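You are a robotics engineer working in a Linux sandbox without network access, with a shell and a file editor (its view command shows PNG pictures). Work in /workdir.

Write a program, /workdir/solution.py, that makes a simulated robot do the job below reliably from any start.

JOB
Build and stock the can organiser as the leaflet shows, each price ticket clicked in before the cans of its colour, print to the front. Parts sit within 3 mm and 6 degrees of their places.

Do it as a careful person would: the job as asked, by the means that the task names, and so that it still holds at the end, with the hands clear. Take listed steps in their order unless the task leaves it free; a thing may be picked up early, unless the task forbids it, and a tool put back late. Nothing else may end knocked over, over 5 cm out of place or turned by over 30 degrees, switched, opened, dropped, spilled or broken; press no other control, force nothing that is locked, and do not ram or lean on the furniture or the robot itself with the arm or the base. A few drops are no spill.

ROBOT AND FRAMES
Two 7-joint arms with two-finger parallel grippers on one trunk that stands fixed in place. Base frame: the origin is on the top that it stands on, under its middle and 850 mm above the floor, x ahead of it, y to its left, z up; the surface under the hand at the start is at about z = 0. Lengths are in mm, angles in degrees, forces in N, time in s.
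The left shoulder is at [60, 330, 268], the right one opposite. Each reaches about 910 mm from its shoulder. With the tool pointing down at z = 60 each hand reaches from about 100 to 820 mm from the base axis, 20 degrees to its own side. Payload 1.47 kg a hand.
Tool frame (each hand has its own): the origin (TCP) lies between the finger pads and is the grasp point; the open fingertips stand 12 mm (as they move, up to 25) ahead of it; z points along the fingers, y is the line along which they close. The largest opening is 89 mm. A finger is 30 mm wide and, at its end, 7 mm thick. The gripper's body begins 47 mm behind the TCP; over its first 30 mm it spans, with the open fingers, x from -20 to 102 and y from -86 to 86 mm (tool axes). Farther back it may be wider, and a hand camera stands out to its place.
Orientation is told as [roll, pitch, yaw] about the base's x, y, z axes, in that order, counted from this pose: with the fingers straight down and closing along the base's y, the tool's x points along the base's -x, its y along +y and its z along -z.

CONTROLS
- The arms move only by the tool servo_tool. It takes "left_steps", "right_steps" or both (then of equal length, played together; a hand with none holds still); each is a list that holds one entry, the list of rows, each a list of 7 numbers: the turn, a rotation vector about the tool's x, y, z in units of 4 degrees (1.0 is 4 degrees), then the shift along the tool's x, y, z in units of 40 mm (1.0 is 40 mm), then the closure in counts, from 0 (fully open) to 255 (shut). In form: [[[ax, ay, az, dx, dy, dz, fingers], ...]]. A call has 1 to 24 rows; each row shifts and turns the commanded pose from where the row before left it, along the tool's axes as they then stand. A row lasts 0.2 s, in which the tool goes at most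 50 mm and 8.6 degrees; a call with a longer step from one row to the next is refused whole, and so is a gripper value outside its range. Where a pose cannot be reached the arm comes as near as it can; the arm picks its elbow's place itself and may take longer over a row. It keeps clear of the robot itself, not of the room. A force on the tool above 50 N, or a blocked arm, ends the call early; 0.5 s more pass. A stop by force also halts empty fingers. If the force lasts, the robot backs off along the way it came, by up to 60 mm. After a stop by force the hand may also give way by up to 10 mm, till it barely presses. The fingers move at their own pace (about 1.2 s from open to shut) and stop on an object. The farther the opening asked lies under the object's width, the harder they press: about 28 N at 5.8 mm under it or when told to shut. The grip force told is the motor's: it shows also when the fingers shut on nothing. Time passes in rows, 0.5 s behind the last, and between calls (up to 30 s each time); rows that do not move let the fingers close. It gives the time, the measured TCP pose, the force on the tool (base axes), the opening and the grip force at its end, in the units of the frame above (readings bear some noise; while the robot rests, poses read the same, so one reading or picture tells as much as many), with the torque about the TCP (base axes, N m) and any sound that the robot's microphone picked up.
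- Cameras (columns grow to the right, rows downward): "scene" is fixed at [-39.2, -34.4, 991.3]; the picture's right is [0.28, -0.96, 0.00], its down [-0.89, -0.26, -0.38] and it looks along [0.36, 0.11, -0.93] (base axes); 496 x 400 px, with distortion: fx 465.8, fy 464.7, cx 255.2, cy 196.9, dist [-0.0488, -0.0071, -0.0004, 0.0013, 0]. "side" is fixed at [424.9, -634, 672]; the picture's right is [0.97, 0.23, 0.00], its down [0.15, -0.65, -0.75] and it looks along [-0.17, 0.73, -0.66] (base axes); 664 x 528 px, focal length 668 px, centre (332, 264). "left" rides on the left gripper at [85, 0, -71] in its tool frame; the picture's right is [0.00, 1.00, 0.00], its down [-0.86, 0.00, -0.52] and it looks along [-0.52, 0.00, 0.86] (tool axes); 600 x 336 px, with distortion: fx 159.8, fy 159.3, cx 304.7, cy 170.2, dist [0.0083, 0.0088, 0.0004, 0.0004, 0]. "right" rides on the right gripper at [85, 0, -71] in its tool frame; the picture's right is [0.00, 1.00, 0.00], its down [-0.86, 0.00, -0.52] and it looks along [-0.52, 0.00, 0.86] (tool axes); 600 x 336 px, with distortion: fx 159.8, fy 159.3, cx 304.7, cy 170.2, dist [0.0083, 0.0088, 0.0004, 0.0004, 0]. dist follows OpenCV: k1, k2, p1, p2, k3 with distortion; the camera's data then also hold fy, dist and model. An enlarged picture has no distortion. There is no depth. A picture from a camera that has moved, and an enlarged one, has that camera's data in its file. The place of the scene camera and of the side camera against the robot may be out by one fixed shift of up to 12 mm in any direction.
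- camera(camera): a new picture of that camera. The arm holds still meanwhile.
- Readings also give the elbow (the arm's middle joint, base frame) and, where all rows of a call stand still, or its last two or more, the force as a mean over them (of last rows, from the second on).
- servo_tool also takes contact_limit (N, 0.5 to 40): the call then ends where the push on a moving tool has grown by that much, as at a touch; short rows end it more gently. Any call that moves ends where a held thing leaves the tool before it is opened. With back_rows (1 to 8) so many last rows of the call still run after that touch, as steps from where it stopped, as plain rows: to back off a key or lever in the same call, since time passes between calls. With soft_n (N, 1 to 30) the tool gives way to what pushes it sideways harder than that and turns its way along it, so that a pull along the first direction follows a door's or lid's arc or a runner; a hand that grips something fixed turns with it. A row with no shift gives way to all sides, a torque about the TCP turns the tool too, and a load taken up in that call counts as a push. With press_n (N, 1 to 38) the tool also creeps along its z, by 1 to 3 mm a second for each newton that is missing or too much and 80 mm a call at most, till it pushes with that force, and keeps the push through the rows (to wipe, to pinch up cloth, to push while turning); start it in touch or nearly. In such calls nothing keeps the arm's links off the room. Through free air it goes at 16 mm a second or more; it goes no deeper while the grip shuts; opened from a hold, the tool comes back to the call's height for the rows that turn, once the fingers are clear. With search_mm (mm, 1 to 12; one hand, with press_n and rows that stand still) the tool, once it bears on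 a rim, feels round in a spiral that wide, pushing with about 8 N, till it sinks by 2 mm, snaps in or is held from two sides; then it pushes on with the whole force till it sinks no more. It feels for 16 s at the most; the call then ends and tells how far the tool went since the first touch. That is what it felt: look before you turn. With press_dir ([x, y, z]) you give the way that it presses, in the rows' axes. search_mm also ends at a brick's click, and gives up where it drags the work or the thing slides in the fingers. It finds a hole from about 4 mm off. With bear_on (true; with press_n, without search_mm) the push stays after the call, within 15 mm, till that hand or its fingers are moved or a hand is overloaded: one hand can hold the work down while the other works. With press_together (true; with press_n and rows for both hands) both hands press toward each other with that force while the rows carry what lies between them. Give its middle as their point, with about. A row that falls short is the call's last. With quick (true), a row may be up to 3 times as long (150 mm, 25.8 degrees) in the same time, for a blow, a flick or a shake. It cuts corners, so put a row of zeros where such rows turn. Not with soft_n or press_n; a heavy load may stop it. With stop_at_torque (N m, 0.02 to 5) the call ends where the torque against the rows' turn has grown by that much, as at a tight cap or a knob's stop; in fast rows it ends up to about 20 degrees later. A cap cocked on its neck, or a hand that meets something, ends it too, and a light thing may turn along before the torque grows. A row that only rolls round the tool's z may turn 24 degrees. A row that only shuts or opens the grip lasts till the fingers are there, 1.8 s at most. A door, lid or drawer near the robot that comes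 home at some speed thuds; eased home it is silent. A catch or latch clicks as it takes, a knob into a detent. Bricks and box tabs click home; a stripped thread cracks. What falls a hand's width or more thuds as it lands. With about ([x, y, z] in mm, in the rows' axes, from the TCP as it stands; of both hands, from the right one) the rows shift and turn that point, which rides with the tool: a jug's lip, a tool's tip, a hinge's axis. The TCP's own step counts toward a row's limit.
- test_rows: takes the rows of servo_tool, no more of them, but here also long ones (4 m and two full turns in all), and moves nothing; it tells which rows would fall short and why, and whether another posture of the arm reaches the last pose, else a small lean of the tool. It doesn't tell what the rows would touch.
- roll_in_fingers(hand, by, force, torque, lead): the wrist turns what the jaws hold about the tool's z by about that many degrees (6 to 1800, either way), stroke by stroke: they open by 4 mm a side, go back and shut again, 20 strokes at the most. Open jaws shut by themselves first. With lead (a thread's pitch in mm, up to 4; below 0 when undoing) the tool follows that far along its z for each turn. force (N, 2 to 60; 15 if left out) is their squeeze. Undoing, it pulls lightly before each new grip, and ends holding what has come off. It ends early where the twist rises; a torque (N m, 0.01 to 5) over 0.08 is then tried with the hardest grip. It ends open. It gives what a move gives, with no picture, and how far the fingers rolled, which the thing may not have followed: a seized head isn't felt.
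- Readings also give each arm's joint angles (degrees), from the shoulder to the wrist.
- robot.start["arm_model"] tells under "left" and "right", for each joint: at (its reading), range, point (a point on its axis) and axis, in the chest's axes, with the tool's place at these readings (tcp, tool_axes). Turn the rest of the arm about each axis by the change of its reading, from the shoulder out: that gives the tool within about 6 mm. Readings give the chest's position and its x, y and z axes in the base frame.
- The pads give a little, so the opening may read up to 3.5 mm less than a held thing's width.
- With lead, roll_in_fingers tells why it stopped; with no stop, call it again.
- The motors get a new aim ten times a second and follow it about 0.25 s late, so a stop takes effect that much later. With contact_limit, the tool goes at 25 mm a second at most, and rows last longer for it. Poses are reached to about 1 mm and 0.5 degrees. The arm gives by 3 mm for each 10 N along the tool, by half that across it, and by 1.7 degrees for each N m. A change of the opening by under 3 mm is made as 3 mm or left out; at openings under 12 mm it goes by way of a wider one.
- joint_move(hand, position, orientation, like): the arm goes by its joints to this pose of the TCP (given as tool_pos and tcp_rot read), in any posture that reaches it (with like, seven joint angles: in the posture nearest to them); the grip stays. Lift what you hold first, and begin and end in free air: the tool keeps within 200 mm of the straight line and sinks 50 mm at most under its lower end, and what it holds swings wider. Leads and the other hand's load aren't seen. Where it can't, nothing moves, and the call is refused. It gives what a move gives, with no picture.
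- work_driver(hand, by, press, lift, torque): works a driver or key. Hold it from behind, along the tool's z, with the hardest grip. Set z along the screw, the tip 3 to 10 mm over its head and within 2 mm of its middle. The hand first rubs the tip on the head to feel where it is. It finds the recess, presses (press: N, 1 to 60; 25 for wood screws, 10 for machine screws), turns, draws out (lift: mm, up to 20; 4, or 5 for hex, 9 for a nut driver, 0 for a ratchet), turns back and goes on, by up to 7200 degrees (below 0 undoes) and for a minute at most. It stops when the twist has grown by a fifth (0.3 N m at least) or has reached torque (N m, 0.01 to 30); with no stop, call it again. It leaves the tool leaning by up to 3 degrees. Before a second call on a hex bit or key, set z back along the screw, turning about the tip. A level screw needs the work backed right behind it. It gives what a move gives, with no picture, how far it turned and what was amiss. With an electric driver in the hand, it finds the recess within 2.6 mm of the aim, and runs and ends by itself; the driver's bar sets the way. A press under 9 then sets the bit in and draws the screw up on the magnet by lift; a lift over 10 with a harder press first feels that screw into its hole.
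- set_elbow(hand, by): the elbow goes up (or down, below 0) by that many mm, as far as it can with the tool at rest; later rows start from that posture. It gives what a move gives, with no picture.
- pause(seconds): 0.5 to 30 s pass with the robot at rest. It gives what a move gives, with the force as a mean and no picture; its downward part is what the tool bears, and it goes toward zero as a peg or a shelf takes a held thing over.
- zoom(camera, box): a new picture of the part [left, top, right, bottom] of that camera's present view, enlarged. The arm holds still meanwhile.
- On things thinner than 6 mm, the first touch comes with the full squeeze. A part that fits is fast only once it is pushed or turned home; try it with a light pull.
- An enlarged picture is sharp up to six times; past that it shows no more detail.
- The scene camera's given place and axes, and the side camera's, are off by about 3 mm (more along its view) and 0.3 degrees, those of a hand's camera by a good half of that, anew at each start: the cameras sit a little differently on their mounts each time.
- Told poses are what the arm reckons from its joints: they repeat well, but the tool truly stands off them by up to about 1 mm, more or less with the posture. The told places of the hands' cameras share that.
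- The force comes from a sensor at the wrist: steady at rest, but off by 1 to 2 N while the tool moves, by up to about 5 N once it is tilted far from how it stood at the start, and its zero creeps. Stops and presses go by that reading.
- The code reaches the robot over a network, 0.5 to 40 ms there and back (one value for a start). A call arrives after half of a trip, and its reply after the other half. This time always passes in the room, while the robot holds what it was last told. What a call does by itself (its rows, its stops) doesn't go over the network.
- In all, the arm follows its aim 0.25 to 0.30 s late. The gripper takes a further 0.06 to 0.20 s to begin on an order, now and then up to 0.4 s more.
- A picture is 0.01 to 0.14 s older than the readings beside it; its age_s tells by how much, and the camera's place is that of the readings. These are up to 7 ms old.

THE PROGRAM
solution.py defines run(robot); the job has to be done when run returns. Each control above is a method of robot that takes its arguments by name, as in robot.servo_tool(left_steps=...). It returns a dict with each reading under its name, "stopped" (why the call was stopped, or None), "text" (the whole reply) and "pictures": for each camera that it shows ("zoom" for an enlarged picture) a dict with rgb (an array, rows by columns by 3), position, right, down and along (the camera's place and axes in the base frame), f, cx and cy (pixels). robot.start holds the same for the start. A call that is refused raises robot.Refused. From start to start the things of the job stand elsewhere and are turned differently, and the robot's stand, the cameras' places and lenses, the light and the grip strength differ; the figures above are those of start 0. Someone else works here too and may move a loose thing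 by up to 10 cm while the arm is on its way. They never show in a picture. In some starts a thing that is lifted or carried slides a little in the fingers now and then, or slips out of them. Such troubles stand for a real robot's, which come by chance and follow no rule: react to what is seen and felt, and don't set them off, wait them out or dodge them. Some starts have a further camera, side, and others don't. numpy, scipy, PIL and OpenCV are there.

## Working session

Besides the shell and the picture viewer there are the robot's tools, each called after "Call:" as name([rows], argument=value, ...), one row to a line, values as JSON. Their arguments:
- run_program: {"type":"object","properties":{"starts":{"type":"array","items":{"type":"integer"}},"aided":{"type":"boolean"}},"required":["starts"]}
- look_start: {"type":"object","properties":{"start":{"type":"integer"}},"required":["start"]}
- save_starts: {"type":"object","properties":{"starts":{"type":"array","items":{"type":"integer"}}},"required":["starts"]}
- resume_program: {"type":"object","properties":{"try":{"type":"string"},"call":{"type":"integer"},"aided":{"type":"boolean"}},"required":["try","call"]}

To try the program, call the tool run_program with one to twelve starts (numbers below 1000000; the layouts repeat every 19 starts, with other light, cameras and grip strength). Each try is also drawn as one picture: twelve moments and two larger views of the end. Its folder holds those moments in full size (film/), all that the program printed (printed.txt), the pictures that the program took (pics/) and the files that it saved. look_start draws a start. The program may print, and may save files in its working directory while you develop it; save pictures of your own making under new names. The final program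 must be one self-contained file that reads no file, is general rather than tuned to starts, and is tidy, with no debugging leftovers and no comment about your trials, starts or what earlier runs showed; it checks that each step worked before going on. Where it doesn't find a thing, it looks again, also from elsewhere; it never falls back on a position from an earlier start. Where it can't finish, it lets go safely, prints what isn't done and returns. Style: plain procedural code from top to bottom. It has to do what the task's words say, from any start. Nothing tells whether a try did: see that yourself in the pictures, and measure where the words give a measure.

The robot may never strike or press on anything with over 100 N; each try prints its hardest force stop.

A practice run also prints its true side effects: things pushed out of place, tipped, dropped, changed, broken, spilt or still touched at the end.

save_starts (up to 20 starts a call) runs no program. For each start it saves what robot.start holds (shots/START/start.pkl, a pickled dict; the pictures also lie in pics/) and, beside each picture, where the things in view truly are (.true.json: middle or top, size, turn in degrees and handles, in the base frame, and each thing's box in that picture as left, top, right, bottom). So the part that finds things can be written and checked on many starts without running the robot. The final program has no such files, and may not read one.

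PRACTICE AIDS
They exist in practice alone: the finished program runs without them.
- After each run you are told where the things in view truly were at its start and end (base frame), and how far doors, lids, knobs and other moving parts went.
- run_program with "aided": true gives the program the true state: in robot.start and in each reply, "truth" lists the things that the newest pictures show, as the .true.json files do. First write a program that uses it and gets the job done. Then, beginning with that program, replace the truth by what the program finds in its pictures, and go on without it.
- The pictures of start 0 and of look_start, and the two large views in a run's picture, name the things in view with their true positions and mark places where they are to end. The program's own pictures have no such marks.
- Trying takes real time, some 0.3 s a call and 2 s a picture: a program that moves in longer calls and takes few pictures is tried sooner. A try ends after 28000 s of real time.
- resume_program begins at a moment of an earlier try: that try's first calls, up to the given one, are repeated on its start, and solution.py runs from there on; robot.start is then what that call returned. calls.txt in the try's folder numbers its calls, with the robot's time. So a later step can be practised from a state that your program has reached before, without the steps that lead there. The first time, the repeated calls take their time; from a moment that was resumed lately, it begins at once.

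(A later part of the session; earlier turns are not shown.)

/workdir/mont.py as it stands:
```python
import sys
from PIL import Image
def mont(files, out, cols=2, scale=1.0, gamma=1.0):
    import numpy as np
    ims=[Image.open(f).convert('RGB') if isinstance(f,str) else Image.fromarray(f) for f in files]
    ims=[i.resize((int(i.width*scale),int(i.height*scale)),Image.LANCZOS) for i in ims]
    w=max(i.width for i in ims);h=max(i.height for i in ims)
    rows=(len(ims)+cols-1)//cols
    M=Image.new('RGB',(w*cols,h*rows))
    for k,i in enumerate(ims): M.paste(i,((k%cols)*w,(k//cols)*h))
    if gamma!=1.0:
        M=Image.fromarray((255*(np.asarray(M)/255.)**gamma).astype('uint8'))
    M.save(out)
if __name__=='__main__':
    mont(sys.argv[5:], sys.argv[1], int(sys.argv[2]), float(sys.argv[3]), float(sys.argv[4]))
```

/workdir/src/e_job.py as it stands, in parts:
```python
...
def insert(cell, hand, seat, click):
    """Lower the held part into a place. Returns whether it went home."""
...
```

```bash
cd /workdir && sed -n 330,608p src/b_plan.py
```

```text
    """The grasps from the top, and the grasps from which a part can be passed on to one of those."""
    tops = [shift(x) @ grasp(kind, spin, lean) for x, spin, lean in product(TABS[kind], (0, 180), (0, 25, -25))]
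    tops = tops or [grasp(kind, spin, 0) for spin in range(0, 360, 90)]
    return tops, [tool for tool, _ in all_grasps(kind) if any(hands_clear(kind, tool, top) for top in tops)]


def hand_overs(kind, tool):
    """How often a part that is held by this grasp has to change hands before it is held from the top."""
    if tilt_of(tool @ DOWN) < 50:
        return 0
    for count, grasps in enumerate(relay_grasps(kind), 1):
        if any(hands_clear(kind, tool, taking) for taking in grasps):
            return count
    return np.inf


def plan_pick_up(cell, part, seat):
    """Choose the hand, the grasp and the posture for picking up a part however it lies, or None."""
    if not in_reach(cell, part, seat):
        return None
    blocks, pose, lowest = obstacles(cell, part), grasp_frame(part), 0
    if part.kind != "can":
        lowest = transform(pose, profile(part.kind))[:, 2].min() - abs(pose[2, 1]) * SIZES[part.kind][1] / 2
    floor = block(shift(*pose[:2, 3], min(lowest, CARRIER_TOP) - 50), (400, 400, 50))
    options = []
    for tool, cost in all_grasps(part.kind):
        tilt, gap = tilt_of(pose @ tool @ DOWN), open_gap(grip_width(part.kind, tool))
        fits = tilt < 62 and room_for(blocks + [floor], (pose @ tool)[None], gap)[0] > 0.5
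        if fits and grips_alone(cell, part, tool):
            room = room_for(blocks, (pose @ tool)[None], gap, (6, 18, 36, 60))[0]
            options.append((20 + cost + tilt / 8 + 10 * hand_overs(part.kind, tool), tool, room))
    best = None
    for (effort, tool, room), hand in product(sorted(options, key=lambda option: option[0]), HANDS):
        if effort + 3 > (best.cost if best else 1e3):
            break
        if hand_overs(part.kind, tool) == 0 and not plan_delivery(cell, hand, held_part(part, tool), seat):
            effort += 12
        for row in stances_over(cell, hand, part, pose @ tool, room):
            if not best or effort + row[7] < best.cost:
                best = new_plan(part, hand, tool, row[:7], effort + row[7])
                best.lean = "fallen", tilt_of(pose @ tool @ DOWN), hand_overs(part.kind, tool), grip_width(part.kind, tool), room, len(options)  # DEV
    return best


def drag_paths(cell, part):
    """Some ways along which a fallen part can slide, shortest first, each as a list of shifts."""
    balls = np.insert(edge_points(profile(part.kind), part.colour, 6)[:, :3], 3, 2, axis=1)
    blocks = obstacles(cell, part)[1:]
    # It is kept away from the edges of the top, behind the robot and beyond the rack.
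    x, y, _ = middle_of(part)
    spots = [spot for spot in product(range(-300, 301, 12), repeat=2)
             if spot[0] >= min(-40 - x, 0) and spot[1] <= max(cell.anchor[1] + 75 - y, 0)]
    room = tool_gaps(blocks, np.array([shift(*spot) for spot in spots]) @ part.pose, balls)
    allowed = np.minimum(room[spots.index((0, 0))] - 4, 2 if cell.margins == MARGINS[0] else -3)
    free = {spot for spot, gap in zip(spots, room) if (gap > allowed).all()} - {(0, 0)}
    paths = [[(0, 0)]]
    for path in paths:
        for step in sorted(product((-12, 0, 12), repeat=2), key=np.linalg.norm):
            spot = tuple(np.add(path[-1], step))
            if spot in free:
                free.remove(spot)
                paths.append(path + [spot])
    paths = [path for path in paths[:560] if len(path) > 2]
    return paths[::len(paths) // 60 + 1]


def pushing(part, path):
    """The stroke that pushes a fallen part along the start of a path, from the ground behind it."""
    move, middle = np.array(path[:6][-1]), middle_of(part)
    way = unit(move)
    rim = transform(part.pose, edge_points(profile(part.kind), part.colour, 2)[:, :3])
    rim = rim[np.abs((rim - middle)[:, :2] @ (way[1], -way[0])) < 10]
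    rear = rim[np.argmin(rim[:, :2] @ way)]
    start = middle[:2] + way * ((rear - middle)[:2] @ way - 22)
    points = [(*start, level + 1.5) for level in (0, CARRIER_TOP, BASE_SIZE[2]) if level < rear[2]]
    return SimpleNamespace(starts=[(point, point[2]) for point in points], press=0,
                           path=np.linspace((0, 0), move + 12 * way, 7))


def drawing(part, path):
    """The stroke that draws a fallen part along a path by pressing on it, best where it is highest."""
    width, thickness, height = SIZES[part.kind]
    points = list(product((0, 12 - width / 2, width / 2 - 12), (0,), (height / 2, 8, height - 8)))
    points = transform(part.pose, points) + (0, 0, thickness / 2)
    costs = np.linalg.norm(points - middle_of(part), axis=1) / 8 - points[:, 2]
    return SimpleNamespace(starts=list(zip(points, costs)), press=8, path=path[:8])


def plan_stroke(cell, part, stroke):
    """Choose the hand, its pose and the posture for a stroke with the shut fingertips, or None."""
    options = sorted(product(stroke.starts, range(0, 360, 30), (0, 20, -20, 40, -40, 55, -55)),
                     key=lambda option: option[0][1] + abs(option[2]) / 5)
    way_up = [shift(*stroke.path[-1], share * carry_height(cell, part)) for share in (0.5, 1)]
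    blocks, moves = obstacles(cell, part), np.array([shift(*spot) for spot in stroke.path] + way_up)
    for ((point, _), yaw, lean), hand in product(options, active_first(cell)):
        tool = by_fingertips(upright(*point, yaw) @ DOWN, lean, 0)
        if not stroke.press and room_for([part_block(part)], tool[None], 0)[0] < 2:
            continue
        room = room_for(blocks, moves @ tool, 0, (3 if stroke.press else 0, 30, 60)).min()
        rows = stances_over(cell, hand, part, tool, room) if room > 1 else ()
        idle = arm_as_balls(cell, other(hand), cell.rest[other(hand)])
        for row in sorted(rows, key=lambda row: row[7])[:4]:
            joints, reached, _ = follow(hand, [row[:7]] * len(moves), moves @ tool, 12)
            if (reached & in_range(joints)).all() and arm_gaps(blocks, hand, joints, idle).min() > 12:
                plan = new_plan(part, hand, inverse(grasp_frame(part)) @ tool, row[:7], row[7])
                return imagine(plan, stroke=stroke)
    return None


def plan_drag(cell, part, seat):
    """Plan to slide a fallen plate or ticket toward the nearest place where it can be picked up, or None."""
    paths = drag_paths(cell, part) if in_reach(cell, part, seat) else []

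    def can_be_picked_up(path):
        middle = middle_of(part) + (*path[-1], 0)
        on_carrier = any(is_over(carrier, middle) for carrier in cell.carriers.values())
        drop = middle[2] - CARRIER_TOP * on_carrier - SIZES[part.kind][1] / 2
        return plan_pick_up(*with_moved(cell, part, shift(*path[-1], -drop) @ laid_flat(part)), seat)

    useful = list(islice(filter(can_be_picked_up, paths), 6))
    for means, path in product((drawing, pushing) if part.stuck % 2 else (pushing, drawing), useful):
        plan = plan_stroke(cell, part, means(part, path))
        log(cell, "  drag path", means.__name__, path, plan and (plan.hand, tilt_of(grasp_frame(part) @ plan.grasp @ DOWN)))  # DEV
        if plan:
            plan.lean = means.__name__  # DEV
            return plan
    return None


def plan_shove(cell, part, seat):
    """Plan to push a fallen can lengthwise to the nearest place where it can be picked up, or None."""
    axis, middle = unit(part.pose[:3, 2] * (1, 1, 0)), middle_of(part)
    blocks, balls = obstacles(imagine(cell, anchor=None), part), ball_row((0, 0, 24), (0, 0, 87), 18, 16)
    for distance, way in product(range(20, 240, 15), (axis, -axis)):
        path = np.linspace(0 * way, (distance + 20) * way, 9)
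        if tool_gaps(blocks, np.array([shift(*spot) for spot in path]) @ part.pose, balls).min() < 0:
            continue
        if plan_pick_up(*with_moved(cell, part, shift(*distance * way) @ part.pose), seat):
            aside = np.cross(way, (0, 0, 1))
            starts = [(middle - 77 * way + off * aside - (0, 0, 4), abs(off)) for off in (0, 12, -12)]
            plan = plan_stroke(cell, part, SimpleNamespace(starts=starts, press=0, path=path[:, :2]))
            log(cell, "  shove", distance, way, plan and (plan.hand, tilt_of(grasp_frame(part) @ plan.grasp @ DOWN)))  # DEV
            if plan:
                plan.lean = "shove"  # DEV
                return plan
    return None


def strain(joints):
    return np.abs((joints - EASY_JOINTS) / EASY_SPAN).max(1)


def plan_meeting(cell, part, grasps):
    """Where in the air both hands can hold a part by these grasps: its pose, and the postures to start from."""
    left, right = grasps["left"], grasps["right"]
    across = unit(right[:3, 2] - left[:3, 2])
    ahead = unit(np.cross(left[:3, 2] + 0.01 * left[:3, 0], across))
    middle = shift(*(left[:3, 3] + right[:3, 3]) / 2)
    middle[:3, :3] = np.transpose([ahead, across, np.cross(ahead, across)])
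    rng = np.random.default_rng(0)
    draws = rng.uniform((300, -130, 270, -45, -65, -50), (450, 130, 430, 45, 65, 50), (1200, 6))
    poses = np.array([nudge(draw) for draw in draws]) @ inverse(middle)
    blocks, strains = obstacles(cell, part), np.zeros(len(poses))
    for hand in HANDS:
        tools = poses @ grasps[hand]
        joints, reached = solve_arm(hand, np.tile(EASY_JOINTS, (len(poses), 1)), tools @ shift(z=-35))
        free = tool_gaps(blocks, tools, tool_balls(FULL_GAP)).min(1) > 25
        strains = np.maximum(strains, np.where(reached & free, strain(joints), np.inf))
    for pose in poses[np.argsort(strains)[:min(15, np.sum(strains < 1.3))]]:
        idle, starts = arm_as_balls(cell, other(cell.active), cell.rest[other(cell.active)]), {}
        for hand in active_first(cell):
            tool = pose @ grasps[hand]
            joints, cost = stances(blocks, hand, idle, tool, -70 * tool[:3, 2])
            usable = (strain(joints) < 1) & untried(cell, hand, joints)
            if not usable.any():
                break
            starts[hand] = joints[usable][np.argmin(cost[usable])]
            idle = arm_as_balls(cell, hand, follow(hand, [starts[hand]], tool, 6)[0][0])
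        if len(starts) == 2:
            log(cell, "  meeting", strains.min(), pose, starts["left"], starts["right"])  # DEV
            return pose, starts
    log(cell, "  no meeting", strains.min())  # DEV
    return None


def plan_hand_over(cell, seat):
    """The grasp with which the other hand is to take over the held part, and where they meet, or None."""
    held, taker = cell.held[cell.active], other(cell.active)
    kind, giving, options = held.part.kind, inverse(held.in_hand), []
    for taking, cost in all_grasps(kind):
        if hands_clear(kind, giving, taking):
            delivery = plan_delivery(cell, taker, held_part(held.part, taking), seat)
            cost += delivery.cost if delivery else 60 + 20 * abs(hand_overs(kind, taking) - 1)
            options.append((cost, taking))
    log(cell, "  hand-over options", len(options), sorted(option[0] for option in options)[:3])  # DEV
    for _, taking in sorted(options, key=lambda option: option[0])[:20]:
        meeting = plan_meeting(cell, held.part, {cell.active: giving, taker: taking})
        if meeting:
            return SimpleNamespace(grasp=taking, pose=meeting[0], postures=meeting[1])
    return None


def seat_pose(base, step):
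    _, _, x, y, yaw = LEAFLET[step]
    return base @ upright(x, y, 0, yaw)


def spare_parts(cell, step):
    """The loose parts that would do for a step: those that lie about, then the farthest first."""
    def order(part):
        distance = apart(part.pose, cell.base)[0]
        return stands(part) and part.misses > 1, stands(part) and distance > 120, -distance

    parts = [part for part in cell.parts if part.step is None and (part.kind, part.colour) == LEAFLET[step][:2]]
    return sorted(parts, key=order)


def free_slots(cell, part):
    """The places in the rack or on the tray where such a part has stood, and none stands now."""
    others = [item.pose for item in cell.parts if item is not part]
    return [slot for kind, slot in cell.vacated
            if kind == part.kind and all(apart(slot, pose)[0] > 35 for pose in others)]


def stopovers(cell, part, seat):
    """The free slots from which a part could be taken to its seat."""
    for slot, spin in product(free_slots(cell, part), (0, 180) if part.kind == "ticket" else (0,)):
        if plan_transfer(*with_moved(cell, part, slot @ turn("z", spin)), seat):
            yield slot @ turn("z", spin)


def plan_stopover(cell, part, seat):
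    """Plan to bring a part to a slot from which it can be taken to its seat, or None."""
    for slot in stopovers(cell, part, seat):
        plan = plan_transfer(cell, part, slot)
        if plan:
            return imagine(plan, stopover=slot)
    return None


def plan_step(cell, step):
    """Plan the next move for a step, with as much room to the furniture as can be had, or None."""
    seat = seat_pose(cell.base, step)
    for ranks in ((0, 1), (2,)):
        for margins, rank, part in product(MARGINS, ranks, spare_parts(cell, step)):
            cell.margins = margins
            slide = plan_shove if part.kind == "can" else plan_drag
            planners = ((plan_transfer, plan_stopover, plan_pick_up) if stands(part) else
                        (plan_pick_up, slide) if part.misses < 2 else (slide, plan_pick_up))
            plan = rank < len(planners) and planners[rank](cell, part, seat)
            if plan:
                return plan
    return None


def hardest_step(cell, base, limit):
    """The cost of the hardest outer part that is still to come, were the base at this pose."""
    worst = 0
    for step in reversed(range(len(LEAFLET))):
        kind, _, _, y, _ = LEAFLET[step]
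        spare = [part for part in spare_parts(cell, step) if stands(part)][-1:]
        if spare and kind != "can" and abs(y) >= 66 and worst < limit:
            built = [SimpleNamespace(kind=LEAFLET[i][0], pose=seat_pose(base, i)) for i in range(step)]
            plan = plan_transfer(imagine(cell, base=base, parts=built + spare), spare[0], seat_pose(base, step))
            worst = max(worst, plan.cost if plan else np.inf)
    return worst


def best_slide(cell):
    """How far ahead the base has to be slid so that the hands can reach all of its places."""
    best, lowest = 0, np.inf
    for distance in (0, 25, -25, 45, -45, 70, 100, 130):
        if lowest < 22 or abs(distance) > 45 and lowest < np.inf:
            break
        cost = hardest_step(cell, shift(distance) @ cell.base, lowest - 4)
        if cost < lowest - 4:
            best, lowest = distance, cost
        log(cell, "   slide", distance, cost)  # DEV
    return best
```

```bash
cd /workdir && sed -n '/FORCED DROP/,$p' runs/041_start114/log.txt | cut -c1-230 | head -90
```

```text
 397 #300 v55 FORCED DROP lift 0 (384.5 -267.3 207.2) 22.2
 399 #301 v55 HEARD thud
 402 #303 v55 SLIPPED OUT (thud)
 402 #303 v55 11 can blue right lean 0 cost 4.9  None
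 406 #307 v56   seen None 0.20 False False 
 406 #307 v56 LOST can blue <384.4 -266.9 16.0|28.0> None (thud)
 410 #310 v57   carrier (1.5 0.90) 0.90
 423 #322 v61 ~can spotted <406.0 -307.0 0.0|0.0> 0.16 (blue None blue None)
 423 #322 v61 ~fallen can blue (((390.3 -321.2 39.8) 108.5 0.51  (blue blue orange blue)) ((390.3 -321.2 39.8) 108.6 0.51  (blue blue orange blue)))
 423 #322 v61 11 can blue right lean (fallen 27.1 1 53 9.7 17) cost 42.3  None
 438 #326 v62   seen None 0.39 False False 
 442 #328 v62   reached -0.22 (-0.70 0.30 0.30)
 443 #329 v62 ~  grip 52.4 (-0.50 0.10 0.50)
 444 #330 v62 ~  grip 52.4 (-0.80 0.40 0.70)
 446 #331 v62 NO DELIVERY None
 446 #331 v62   hand-over options 168 (2.2 5.7 18.6)
 446 #331 v62   meeting 0.66 <451.0 -108.8 361.1|118.2> (8.1 -17.0 4.2 118.3 64.0 73.1 10.1) (-8.6 -8.1 0.07 121.4 70.0 96.2 68.9)
 468 #340 v62   taker (-0.31 -0.25 -0.28) 
 469 #341 v62 ~  grip 52.8 (0.40 0.20 -0.30)
 470 #342 v62 ~  grip 52.8 (0.30 0.40 -0.10)
 473 #344 v62 HANDED OVER True
 479 #347 v62 NO DELIVERY None
 479 #347 v62   hand-over options 592 (62.7 62.7 62.7)
 479 #347 v62   meeting 0.72 <433.9 -50.2 384.3|-179.8> (-34.2 -14.0 24.0 138.7 88.9 101.7 107.8) (39.0 -34.6 3.2 131.8 -0.59 40.5 -56.5)
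 496 #355 v62   taker (-0.33 0.16 0.26) 
 497 #356 v62 ~  grip 52.8 (-2.7 0.10 -0.10)
 498 #357 v62 ~  grip 52.8 (-2.8 -0.10 -0.10)
 502 #359 v62 HANDED OVER True
 509 #363 v62 NO DELIVERY None
 509 #363 v62   hand-over options 4 (2.2 5.7 25.7)
 509 #363 v62   meeting 0.72 <433.9 -50.2 384.3|-179.8> (-27.0 -13.3 17.4 138.7 88.1 100.0 107.8) (39.0 -34.6 3.2 131.8 -0.59 40.5 -56.5)
 526 #372 v62   taker (0.10 -0.01 0.09) 
 527 #373 v62 ~  grip 52.8 (-0.30 -1.9 0.10)
 528 #374 v62 ~  grip 52.8 (-0.30 -1.8 0.10)
 531 #376 v62 HANDED OVER True
 534 #378 v62 NO DELIVERY None
 534 #378 v62   hand-over options 592 (62.7 62.7 62.7)
 534 #378 v62   meeting 0.72 <433.9 -50.2 384.3|-179.8> (-34.2 -14.0 24.0 138.7 88.9 101.7 107.8) (39.0 -34.6 3.2 131.8 -0.59 40.5 -56.5)
 549 #385 v62   taker (-0.51 -0.08 0.18) 
 551 #386 v62 ~  grip 52.8 (0.10 -0.20 1.0)
 552 #387 v62 ~  grip 52.8 (0.70 -1.1 1.0)
 556 #389 v62 HANDED OVER True
 564 #393 v62 NO DELIVERY None
 564 #393 v62   hand-over options 4 (2.2 5.7 25.6)
 564 #393 v62   meeting 0.72 <433.9 -50.2 384.3|-179.8> (-27.0 -13.3 17.4 138.7 88.1 100.0 107.8) (39.0 -34.6 3.2 131.8 -0.59 40.5 -56.5)
 578 #400 v62   taker (-0.08 -0.16 -0.50) 
 580 #401 v62 ~  grip 52.8 (-0.70 -1.2 0.70)
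 580 #402 v62 ~  grip 52.8 (-0.80 -1.3 0.90)
 583 #404 v62 HANDED OVER True
 586 #406 v62 NO DELIVERY None
 586 #406 v62   hand-over options 592 (62.7 62.7 62.7)
 586 #406 v62   meeting 0.72 <433.9 -50.2 384.3|-179.8> (-34.2 -14.0 24.0 138.7 88.9 101.7 107.8) (39.0 -34.6 3.2 131.8 -0.59 40.5 -56.5)
 600 #414 v62   taker (-0.55 -0.29 0.52) 
 602 #415 v62 ~  grip 52.8 (-0.40 0.20 0.90)
 602 #416 v62 ~  grip 52.8 (-0.40 -0.20 0.90)
 605 #418 v62 HANDED OVER True
 612 #420 v62 NO DELIVERY None
 612 #420 v62   hand-over options 4 (2.2 5.7 25.6)
 612 #420 v62   meeting 0.72 <433.9 -50.2 384.3|-179.8> (-27.0 -13.3 17.4 138.7 88.1 100.0 107.8) (39.0 -34.6 3.2 131.8 -0.59 40.5 -56.5)
 626 #427 v62   taker (-0.16 0.32 -0.20) 
 628 #428 v62 ~  grip 52.8 (-0.60 -1.8 0.50)
 628 #429 v62 ~  grip 52.8 (-0.60 -1.6 0.60)
 631 #431 v62 HANDED OVER True
 634 #433 v62 NO DELIVERY None
 634 #433 v62   hand-over options 592 (62.7 62.7 62.7)
 634 #433 v62   meeting 0.72 <433.9 -50.2 384.3|-179.8> (-34.2 -14.0 24.0 138.7 88.9 101.7 107.8) (39.0 -34.6 3.2 131.8 -0.59 40.5 -56.5)
 649 #440 v62   taker (0.23 -0.10 -0.17) 
 650 #441 v62 ~  grip 52.8 (-0.90 0.40 0.40)
 651 #442 v62 ~  grip 52.8 (-0.90 0.60 0.30)
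 655 #444 v62 HANDED OVER True
 662 #446 v62 NO DELIVERY None
 662 #446 v62   hand-over options 4 (2.2 5.7 25.7)
 662 #446 v62   meeting 0.72 <433.9 -50.2 384.3|-179.8> (-27.0 -13.3 17.4 138.7 88.1 100.0 107.8) (39.0 -34.6 3.2 131.8 -0.59 40.5 -56.5)
 676 #453 v62   taker (-0.45 -0.48 0.29) 
 678 #454 v62 ~  grip 52.8 (0.80 -1.2 0.00)
 678 #455 v62 ~  grip 52.8 (0.70 -0.90 0.00)
 682 #457 v62 HANDED OVER True
 685 #459 v62 TROUBLE Traceback (most recent call last):
  File "solution.py", line 2444, in run
    do_job(cell)
    ~~~~~~^^^^^^
  File "solution.py", line 2403, in do_job
    build(cell, len(LEAFLET))
    ~~~~~^^^^^^^^^^^^^^^^^^^^
  File "solution.py", line 2395, in build
    try_step(cell, step)
    ~~~~~~~~^^^^^^^^^^^^
  File "solution.py", line 2369, in try_step
    if not deliver(cell, step, plan.stopover, fallen):
           ~~~~~~~^^^^^^^^^^^^^^^^^^^^^^^^^^^^^^^^^^^
```

```bash
cd /workdir && awk '$1>=330' runs/041_start109/log.txt | cut -c1-230 | head -90
```

```text
 331 #236 v48 HANDED OVER True
 341 #243 v49 ~  base <333.9 100.4 18.0|-0.6> moved (0.14 0.03) 0.71
 341 #243 v49   load 
 345 #245 v49   down 1.6 0 (-0.50 -0.20 0.70) ()
 345 #245 v49 ~  let go (-0.50 -0.20 0.70)
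 349 #249 v50   seen <280.2 101.0 18.0|-90.6> 1.0 (0.27 0.14) 0.13 
 349 #249 v50   check <-0.1 0.3 0.0|0.1> 0.31 0.35
 349 #249 v50 5 low stop green right lean 0 cost 8.3  None
 353 #253 v51 ~  carrier (0.64 0.01) 1.0
 353 #253 v51   seen <205.3 283.5 16.0|-90.2> 1.0 (0.19 0.23) 0.19 
 356 #255 v51 ~  reached 0.30 (-0.40 -0.10 0.00)
 358 #256 v51 ~  grip 4.1 (-1.2 -0.40 -0.10)
 358 #256 v51 ~  grip 4.1 (-1.2 -0.40 -0.10)
 363 #260 v52 ~  base <334.3 100.0 18.0|-0.6> moved (0.46 0.01) 0.75
 363 #260 v52   load 
 367 #262 v52   down 0.00 0 (-0.60 -0.50 1.3) ()
 367 #262 v52 ~  let go (-0.60 -0.50 1.3)
 371 #266 v53   seen <281.2 166.8 18.0|-90.5> 1.0 (0.22 0.18) 0.04 
 371 #266 v53   check <-0.1 0.2 0.0|0.2> 0.23 0.21
 371 #266 v53 6 divider white left lean 0 cost 10.9  None
 385 #277 v54 ~  carrier (1.5 0.32) 0.89
 385 #277 v54   seen <354.9 440.6 16.0|0.2> 1.0 (0.35 0.43) 0.43 
 389 #279 v54 ~  reached -0.20 (0.00 0.10 0.10)
 391 #280 v54 ~  grip 4.1 (0.10 0.30 0.10)
 391 #280 v54 ~  grip 4.1 (0.10 0.30 0.10)
 398 #286 v55 ~  base <334.3 100.9 18.0|-0.6> moved (0.84 0.07) 0.72
 398 #286 v55   load 
 402 #288 v55   down -0.20 0 (0.10 0.10 0.20) ()
 402 #288 v55 ~  let go (0.10 0.10 0.20)
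 406 #292 v56   seen <341.6 1.7 18.0|-0.3> 1.0 (0.30 0.29) 0.18 
 406 #292 v56   check <0.3 -0.1 0.0|0.2> 0.29 0.11
 406 #292 v56 7 divider white left lean 0 cost 5.5  None
 412 #297 v57 ~  carrier (0.21 0.09) 0.96
 412 #297 v57   seen <355.5 385.1 16.0|0.2> 1.0 (0.11 0.23) 0.22 
 416 #299 v57 ~  reached 0.10 (0.10 0.10 0.20)
 417 #300 v57 ~  grip 4.1 (0.10 0.20 0.20)
 417 #300 v57 ~  grip 4.1 (0.10 0.20 0.20)
 424 #305 v58 ~  base <334.3 100.8 18.0|-0.4> moved (0.07 0.14) 0.83
 424 #305 v58   load 
 427 #307 v58   down 13.2 0 (0.10 0.30 0.70) ()
 430 #309 v58   caught False (-6.9 0.30 -0.50) (0.50 0.10 -0.20)
 443 #311 v58 ~STOP servo_tool stopped in row 2 (left hand): it sank and bears again, or is held from two sides; the commanded pose is now th
 443 #311 v58    pressed {'press_n': 12, 'search_mm': 4} (339.0 68.2 73.6) (1.0 0.00 0.90) ()
 443 #311 v58 ~  let go (1.0 0.00 0.90)
 447 #315 v59   seen <341.1 67.9 18.0|179.3> 1.0 (1.0 0.41) 0.31 
 447 #315 v59   check <-1.0 0.1 0.0|179.7> 1.0 0.43
 447 #315 v59 8 divider white left lean 0 cost 6.4  None
 453 #320 v60 ~  carrier (0.20 0.04) 0.99
 453 #320 v60   seen <355.5 329.0 16.0|0.2> 1.0 (0.06 0.17) 0.17 
 457 #322 v60 ~  reached -0.50 (0.00 0.10 0.30)
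 458 #323 v60 ~  grip 4.1 (-0.20 0.10 0.20)
 458 #323 v60 ~  grip 4.1 (-0.20 0.10 0.20)
 465 #328 v61 ~  base <334.6 101.0 18.0|-0.5> moved (0.31 0.12) 0.64
 465 #328 v61   load 
 469 #330 v61   down 0.30 0 (-0.70 0.80 1.4) ()
 469 #330 v61 ~  let go (-0.70 0.80 1.4)
 473 #334 v62   seen <342.8 133.9 18.0|179.7> 1.0 (0.09 0.24) 0.02 
 473 #334 v62   check <-0.1 0.0 0.0|-179.8> 0.09 0.02
 473 #334 v62 9 divider white left lean 0 cost 4.8  None
 480 #338 v63 ~  carrier (0.22 0.01) 1.0
 480 #338 v63   seen <355.3 273.1 16.0|0.2> 1.0 (0.13 0.19) 0.19 
 484 #340 v63 ~  reached 0.10 (0.10 -0.10 0.50)
 485 #341 v63 ~  grip 4.1 (0.20 -0.60 0.10)
 485 #341 v63 ~  grip 4.1 (0.20 -0.60 0.10)
 489 #345 v64 ~  base <334.8 101.5 18.0|-0.5> moved (0.58 0.02) 0.68
 489 #345 v64   load 
 493 #347 v64   down -0.20 0 (0.10 0.10 0.70) ()
 493 #347 v64 ~  let go (0.10 0.10 0.70)
 497 #351 v65   seen <344.0 200.3 18.0|-0.3> 1.0 (0.36 0.27) 0.15 
 497 #351 v65   check <0.3 -0.1 0.0|0.2> 0.39 -0.29
 497 #351 v65    slide 0 11.5
 500 #354 v66 inspect 0.80 (-0.07 False -0.12 0.05 0.12 0.00 0.12 -0.18 0.13 0.13)
 505 #357 v67 inspect 0.77 (0.13 False -0.00 -0.07 -0.42 -0.09 -0.03 0.28 -0.07 -0.43)
 507 #358 v67 suspect 1
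 508 #360 v68   seen None 0.00 False False 
 509 #362 v69 ~  base <333.8 101.0 18.0|-0.5> moved (0.43 0.04) 0.67
 509 #362 v69 LOST tall stop red <395.4 38.5 18.1|-90.9> (395.4 38.5 18.1) ()
 524 #374 v73 spotted tall stop red <409.1 42.3 22.0|-89.4> 0.90 tilt 90.6  (0.90 0.88 0.87 0.52 0.27 0.25 0.24 0.24 0.20 0.10 0.08 0.87 0.87 0.87 0.88 0.11)
 524 #374 v73   check <-7.9 13.8 4.0|1.0> 62.1 88.8
 524 #374 v73 OUT OF ITS PLACE
 524 #374 v73    slide 0 14.2
 524 #374 v73 TROUBLE Traceback (most recent call last):
  File "solution.py", line 2444, in run
    do_job(cell)
    ~~~~~~^^^^^^
  File "solution.py", line 2403, in do_job
    build(cell, len(LEAFLET))
    ~~~~~^^^^^^^^^^^^^^^^^^^^
  File "solution.py", line 2395, in build
    try_step(cell, step)
```

```bash
cd /workdir && awk '$1>=55 && $1<335' runs/041_start109/log.txt | cut -c1-230 | head -130; ls runs/041_start109 runs/041_start109/film
```

```text
  61 #64 v22 ~  carrier (3.5 0.22) 0.94
  61 #64 v22   seen <249.9 428.9 16.0|-89.7> 1.0 (0.14 0.19) 0.08 
  65 #66 v22 ~  reached -0.30 (-0.10 0.30 -0.10)
  67 #67 v22 ~  grip 4.1 (0.90 0.10 0.00)
  67 #67 v22 ~  grip 4.1 (0.90 0.10 0.00)
  73 #72 v23 ~  base <334.3 101.2 18.0|-0.5> moved (1.8 0.08) 0.87
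  73 #72 v23   load 
  78 #74 v23   down -0.30 0 (-0.10 0.00 0.40) ()
  78 #74 v23 ~  let go (-0.10 0.00 0.40)
  82 #78 v24   seen <396.2 100.4 18.0|-90.4> 1.0 (0.29 0.74) 0.74 
  82 #78 v24   check <0.3 -0.1 0.0|0.1> 0.49 0.89
  82 #78 v24 1 tall stop red left lean 15 cost 13.8  None
  87 #83 v25 ~  carrier (0.45 0.04) 0.96
  87 #83 v25   seen <249.5 357.0 16.0|-89.8> 1.0 (0.20 0.15) 0.12 
  91 #85 v25 ~  reached 0.24 (0.30 0.20 -0.30)
  93 #86 v25 ~  grip 4.1 (0.30 0.00 0.00)
  93 #86 v25 ~  grip 4.1 (0.30 0.00 0.00)
  99 #91 v26 ~  base <334.0 101.3 18.0|-0.5> moved (0.33 0.01) 0.80
  99 #91 v26   load 
 102 #93 v26   down 19.8 0 (0.00 0.00 0.40) ()
 105 #95 v26   caught False (6.6 0.60 0.40) (-0.10 0.20 -0.30)
 123 #97 v26    pressed {'press_n': 12, 'search_mm': 4} (395.5 37.7 108.1) (-0.30 3.7 7.4) ()
 126 #99 v26   caught True (3.1 -1.6 -2.4) (-1.9 0.70 2.8)
 128 #101 v26 ~  let go (-0.90 0.10 2.5)
 133 #105 v27   seen <395.6 38.8 18.1|-90.9> 0.84 (4.0 0.41) 0.08 
 133 #105 v27   check <-4.0 0.2 0.1|-0.4> 4.0 0.27
 133 #105 v27 2 tall stop red left lean 15 cost 10.4  None
 140 #110 v28 ~  carrier (0.55 0.07) 0.94
 140 #110 v28   seen <250.1 284.2 16.0|-89.9> 1.0 (0.06 0.06) 0.03 
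 144 #112 v28 ~  reached -0.46 (-0.10 0.00 0.50)
 146 #113 v28 ~  grip 4.1 (-0.10 0.10 0.30)
 146 #113 v28 ~  grip 4.1 (-0.10 0.10 0.30)
 150 #117 v29 ~  base <334.7 101.0 18.0|-0.6> moved (0.80 0.09) 0.80
 150 #117 v29   load 
 154 #119 v29   down 0.10 0 (-0.50 0.40 1.1) ()
 154 #119 v29 ~  let go (-0.50 0.40 1.1)
 158 #123 v30   seen <396.6 166.6 18.0|-90.7> 0.95 (0.81 0.16) 0.07 
 158 #123 v30   check <-0.2 -0.8 0.0|-0.1> 0.77 -0.70
 158 #123 v30 3 low stop green right lean 15 cost 20.9  None
 180 #134 v31 ~  carrier (0.99 0.15) 1.0
 180 #134 v31   seen <205.2 427.5 16.0|-90.1> 1.0 (0.17 0.34) 0.32 
 184 #136 v31 ~  reached 0.04 (-0.70 -0.10 0.40)
 185 #137 v31 ~  grip 4.1 (-1.1 -0.30 -0.10)
 185 #137 v31 ~  grip 4.1 (-1.1 -0.30 -0.10)
 193 #143 v32 ~  base <333.9 100.6 18.0|-0.7> moved (0.85 0.10) 0.70
 193 #143 v32   load 
 198 #145 v32   down 0.10 0 (0.10 0.30 0.60) ()
 198 #145 v32 ~  let go (0.10 0.30 0.60)
 201 #149 v33   seen <279.3 34.7 18.0|89.6> 1.0 (0.49 0.30) 0.10 
 201 #149 v33   check <0.5 0.1 0.0|-179.7> 0.50 0.22
 201 #149 v33 4 low stop green right lean 0 cost 18.0  None
 207 #154 v34 ~  carrier (0.51 0.15) 1.0
 207 #154 v34   seen <205.5 356.4 16.0|-90.1> 1.0 (0.17 0.14) 0.14 
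 211 #156 v34 ~  reached 0.50 (0.10 -0.20 0.40)
 212 #157 v34 ~  grip 4.1 (-0.60 -0.40 0.20)
 212 #157 v34 ~  grip 4.1 (-0.60 -0.40 0.20)
 219 #162 v35 ~  base <333.8 100.3 18.0|-0.6> moved (0.33 0.02) 0.69
 219 #162 v35   load 
 221 #163 v35 STOP servo_tool stopped in row 4 (right hand): the held thing left the tool; the commanded pose is now the measured one
 221 #163 v35   down 35.3 0 (0.00 -0.40 -0.10) ()
 221 #163 v35 ~  let go (0.00 -0.40 -0.10)
 223 #165 v35 SLIPPED OUT ()
 223 #165 v35 LOST low stop green <205.5 356.4 16.0|-90.1> (279.0 101.1 53.2) ()
 248 #183 v39 spotted low stop green <280.2 101.4 18.9|89.5> 0.96 tilt 0.92  (0.96 0.96 0.96 0.95 0.94 0.94 0.61 0.61 0.55 0.51 0.50 0.47 0.45 0.39 0.29 0.24 0.23 0.23 0.22 0.21 0.20 0.16 0.07 0.00 0.95 0.94 0.94 0.95 0.00)
 248 #183 v39 4 low stop green left lean 0 cost 1.1  None
 258 #187 v40   seen <280.4 101.9 18.9|89.6> 1.0 (0.49 0.98) 0.16 
 262 #189 v40 ~  reached 0.11 (-0.10 0.30 0.10)
 264 #190 v40 ~  grip 4.1 (-1.3 -0.10 0.20)
 264 #190 v40 ~  grip 4.1 (-1.3 -0.10 0.20)
 265 #191 v40 STOP servo_tool stopped in row 5 (left hand): the held thing left the tool; the commanded pose is now the measured one
 265 #191 v40 SLIPPED OUT ()
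 265 #191 v40 4 low stop green left lean 0 cost 0.30  None
 268 #195 v41   seen None 0.00 False False 
 268 #195 v41 LOST low stop green <280.4 101.9 18.9|89.6> None ()
 286 #212 v46 spotted low stop green <262.9 106.3 21.8|-118.6> 0.95 tilt 91.0  (0.95 0.94 0.94 0.93 0.93 0.90 0.33 0.23 0.22 0.22 0.21 0.21 0.20 0.20 0.19 0.15 0.11 0.10 0.10 0.08 0.00 0.93 0.93 0.93 0.93 0.10)
 286 #212 v46 4 low stop green left lean (fallen 0.00 1 52 10.0 39) cost 41.0  None
 297 #216 v47   seen <262.7 106.1 21.5|-118.6> 0.86 (0.43 0.14) 91.1 
 302 #218 v47   reached -3.2 (-0.40 -0.10 1.5)
 304 #220 v47 ~  grip 52.1 (-0.80 1.5 3.4)
 305 #221 v47 ~  grip 52.1 (-0.80 1.5 3.4)
 308 #224 v48   in hand (1.8 0.78) 0.86 was  now  90.1 90.8 (0.86 0.76 0.76 0.74 0.76 0.27 0.15 0.36 0.09 0.25 0.34 -0.10 0.03)
 308 #224 v48 NO DELIVERY None
 308 #224 v48   hand-over options 60 (2.5 2.5 5.6)
 308 #224 v48   meeting 0.59 <462.7 67.9 362.6|-40.9> (-5.5 -2.2 0.51 108.3 59.3 96.8 16.7) (54.2 -20.4 9.8 124.8 -54.9 51.5 -64.5)
 326 #233 v48   taker (0.10 -0.40 0.06) 
 327 #234 v48 ~  grip 4.1 (-1.2 -1.3 -0.40)
 327 #234 v48 ~  grip 4.1 (-1.2 -1.3 -0.40)
 331 #236 v48 HANDED OVER True
runs/041_start109:
calls.txt
film
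film.png
log.txt
pics
printed.txt
replies.txt
solution.py
views.pkl

runs/041_start109/film:
00_0s.png
01_23s.png
02_46s.png
03_78s.png
04_101s.png
05_139s.png
06_174s.png
07_216s.png
08_270s.png
09_357s.png
10_443s.png
11_547s.png
```

```bash
cd /workdir && head -c 600 runs/041_start109/replies.txt; echo; grep -an "^#\?9[3-9]\b" runs/041_start109/calls.txt | cut -c1-260; sed -n 92,102p runs/041_start109/calls.txt | cut -c1-300; cat src/c_move.py; cat src/z_dev.py
```

```text
#1 servo_tool {'right_steps': [[[-7.765026077791789e-19, -4.730719613243064e-24, -7.792131077059483e-19, 0.12493644632513679, -0.0014024285743929887, -0.6797815679126202, 0], [-7.765026077791789e-19, -4.730719613243064e-24, -7.792131077059483e-19, 0.12493644632513679, -0.0014024285743929887, -0.6797815679126202, 0]]]}
t: 1.0
left_tool_pos: [374.2, 272.7, 304.3]
left_tcp_rot: [0.0, 0.0, 0.0]
left_contact_force: [-0.2, 0.1, -0.2]
left_wrist_torque: [-0.01, -0.02, 0.0]
left_finger_gap: 88.8
left_finger_force: 0.0
left_joint angles: [45.5, -35.9, -26.4, 132.6, -15.3, 80.7, -153.9]
left_elbow: [-16
93:93 102.3 s servo_tool
94:94 103.1 s servo_tool
95:95 105.1 s servo_tool
96:96 106.2 s servo_tool
97:97 123.4 s servo_tool
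98:98 124.1 s servo_tool
99:99 126.4 s servo_tool
92 100.5 s servo_tool
93 102.3 s servo_tool
94 103.1 s servo_tool
95 105.1 s servo_tool
96 106.2 s servo_tool
97 123.4 s servo_tool
98 124.1 s servo_tool
99 126.4 s servo_tool
100 127.4 s servo_tool
101 128.1 s servo_tool
102 129.3 s servo_tool


# ---------------------------------------------------------------------------------------------
# Moving

def call(cell, control, **arguments):
    """Use one of the robot's controls and keep its readings."""
    reply = getattr(cell.robot, control)(**arguments)
    cell.readings.update(reply)
    cell.heard += [sound for sound in ("snap", "thud") if sound in str(reply.get("heard"))]
    for hand, held in cell.held.items():
        if held:
            held.part.pose = tool_pose(cell, hand) @ held.in_hand
    return reply


def reading(cell, hand, name):
    return np.array(cell.readings[f"{hand}_{name}"], float)


def joints_of(cell, hand):
    return reading(cell, hand, "joint angles")


def tool_pose(cell, hand):
    return shift(*reading(cell, hand, "tool_pos")) @ turn("xyz", reading(cell, hand, "tcp_rot")) @ DOWN


def holds(cell, hand):
    return reading(cell, hand, "finger_gap") > 0.7 * cell.held[hand].width - 1.3


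def counts_for(gap):
    return int(np.clip(round((FULL_GAP - gap) / GAP_PER_COUNT), 0, SHUT))


def servo_rows(cell, hand, rows, **options):
    """Play rows of turn and shift with the fingers as last ordered. Returns why they were stopped."""
    rows = [[*map(float, row), cell.counts[hand]] for row in rows]
    for first in range(0, len(rows), 24):
        reply = call(cell, "servo_tool", **{f"{hand}_steps": [rows[first:first + 24]]}, **options)
        if reply["stopped"]:
            cell.aim[hand] = tool_pose(cell, hand)
            return reply["stopped"]
    return None


def servo(cell, hand, *legs, **options):
    """Move in straight lines. Each leg is a pose and the length of a row on the way to it."""
    rows = []
    for goal, stride in legs:
        step = inverse(cell.aim[hand]) @ goal
        twist = Rotation.from_matrix(step[:3, :3]).as_rotvec()
        distance, angle = apart(cell.aim[hand], goal)
        count = int(np.ceil(max(distance / stride, angle / 8, 1)))
        for i in range(count):
            along = Rotation.from_rotvec(-twist * i / count).apply(step[:3, 3])
            rows.append(np.r_[np.degrees(twist) / 4, along / 40] / count)
        cell.aim[hand] = goal
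    return servo_rows(cell, hand, rows, **options)


def set_fingers(cell, hand, gap):
    if cell.counts[hand] != counts_for(gap):
        cell.counts[hand] = counts_for(gap)
        servo_rows(cell, hand, [np.zeros(6)])


def travel(cell, hand, goal):
    """Bring an arm to a posture on a way that is clear. Returns why it was stopped."""
    corners = route(cell, hand, joints_of(cell, hand), goal)
    if corners is None:
        log(cell, "NO WAY", hand, joints_of(cell, hand), goal)  # DEV
        return "no clear way"
    # Only on short moves does the arm surely keep to the straight line between two postures.
    stops = [joints_of(cell, hand)]
    for corner in corners:
        places = link_frames(hand, np.linspace(stops[-1], corner, 9))[:, 7, :3, 3]
        length = np.linalg.norm(np.diff(places, axis=0), axis=1).sum()
        count = int(max(length / 230, np.abs(corner - stops[-1])[:6].max() / 50)) + 1
        stops += list(np.linspace(stops[-1], corner, count + 1)[1:])
    for joints in stops[1:]:
        pose = link_frames(hand, joints)[0, 7]
        angles = Rotation.from_matrix((pose @ DOWN)[:3, :3]).as_euler("xyz", degrees=True)
        try:
            reply = call(cell, "joint_move", hand=hand, position=pose[:3, 3].tolist(),
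                         orientation=angles.tolist(), like=joints.tolist())
        except cell.robot.Refused as refusal:
            log(cell, "REFUSED", hand, joints, str(refusal)[:200])  # DEV
            return str(refusal)
        cell.aim[hand] = tool_pose(cell, hand) if reply["stopped"] else pose
        if reply["stopped"] or np.abs(joints_of(cell, hand) - joints)[4:].max() > 60:
            return reply["stopped"] or "the arm took another posture"
    return None


def arrive(cell, hand, posture):
    """Travel to a posture, and note it as one to avoid if that fails. Returns whether the arm is there."""
    stopped = travel(cell, hand, posture)
    if stopped and (not cell.held[hand] or holds(cell, hand)):
        cell.failed[hand].append(posture)
    return not stopped


def take_turn(cell, hand):
    """Make room for this arm by sending the other one to its rest."""
    if np.abs(joints_of(cell, other(hand)) - cell.rest[other(hand)]).max() > 5:
        stopped = travel(cell, other(hand), cell.rest[other(hand)])
        if stopped:
            raise RuntimeError(f"the {other(hand)} arm cannot get out of the way: {stopped}")
        cell.rest[other(hand)] = joints_of(cell, other(hand))
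    cell.active = hand


def hover(cell, hand, poses, height=0):
    """Bring a hand this high over the one of these poses that is easiest to take. Returns whether it did."""
    blocks = obstacles(cell)
    idle = arm_as_balls(cell, other(hand), cell.rest[other(hand)])
    options = []
    for pose in poses:
        if tool_gaps(blocks, shift(z=height) @ pose[None], tool_balls(FULL_GAP)).min() > 10:
            joints, cost = stances(blocks, hand, idle, pose, (0, 0, height))
            options += zip(cost + travel_time(joints_of(cell, hand), joints), joints)
    if options:
        take_turn(cell, hand)
    for _, joints in sorted(options, key=lambda option: option[0])[:3]:
        stopped = travel(cell, hand, joints)
        if not stopped or "blocked" in stopped:
            return not stopped
    return False


import time as _time
_T0 = _time.time()
def _fmt(x):
    if isinstance(x, np.ndarray) and x.shape == (4, 4):
        return "<%.1f %.1f %.1f|%.1f>" % (*x[:3, 3], yaw_of(x))
    if isinstance(x, np.ndarray) and x.ndim == 0: x = float(x)
    if isinstance(x, (np.ndarray, list, tuple)):
        return "(" + " ".join(_fmt(v) for v in x) + ")"
    if isinstance(x, (float, np.floating)):
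        return ("%.2f" if abs(x) < 1 else "%.1f") % x
    return str(x)
def log(cell, *items, verbose=False):
    with open("log.txt", "a") as f:
        f.write("%4.0f #%d v%d %s%s\n" % (cell.readings["t"], _N[0], len(_V) - 1, "~" if verbose else "", " ".join(_fmt(x) for x in items)))
def heard(cell):
    return {k: v for k, v in cell.readings.items() if "sound" in k or "heard" in k}
def truth(cell, part, pose=None):
    things = cell.readings.get("truth")
    if not things: return ""
    things = things["things"] if isinstance(things, dict) else things
    c = transform(part.pose if pose is None else pose, [(0, 0, (SIZES[part.kind][2] - (0 if part.kind == "can" else TAB_DEPTH)) / 2)])[0]
    t = min(things, key=lambda t: np.linalg.norm(t["centre"] - c))
    d = np.round(t["centre"] - c, 1)
    if np.linalg.norm(d) > 45: return ""
    return "true d%s yaw %d tilt %s" % (_fmt(d), (t["yaw"] - yaw_of(part.pose if pose is None else pose) + 90) % 180 - 90, t.get("tilt"))
_N = [0]
_call = call
def call(cell, control, **arguments):
    reply = _call(cell, control, **arguments)
    _N[0] += 1
    with open("replies.txt", "a") as f:
        f.write("#%d %s %s\n%s\n" % (_N[0], control, str(arguments)[:420], reply["text"][:1500]))
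    if reply["stopped"] and ("contact_limit" not in arguments or "held" in reply["stopped"]): log(cell, "STOP", control, reply["stopped"][:110], verbose="it sank" in reply["stopped"])
    if reply.get("heard") not in (None, "snap"): log(cell, "HEARD", reply["heard"])
    return reply
import pickle as _pickle, copy as _copy, sys as _sys
_V = []
_look = look
def look(cell, camera, pose=None, size=None):
    view = _look(cell, camera, pose, size)
    state = _copy.deepcopy({k: v for k, v in vars(cell).items() if k not in ("robot", "readings")})
    state["readings"] = {k: v for k, v in cell.readings.items() if k != "pictures"}
    _V.append(dict(state=state, camera=camera, why=_sys._getframe(1).f_code.co_name, covers=list(view.covers)))
    with open("views.pkl", "ab") as f: _pickle.dump(_V[-1], f)
    return view
```

```bash
cd /workdir && python3 -c "
import sys; sys.path.insert(0,'dev')
import mont
f='runs/041_start109/film/'
mont.mont([f+x for x in ('04_101s.png','05_139s.png','06_174s.png','07_216s.png')],'v/a.png',2,1.0,1.0)
"
```

```text
(no output)
```

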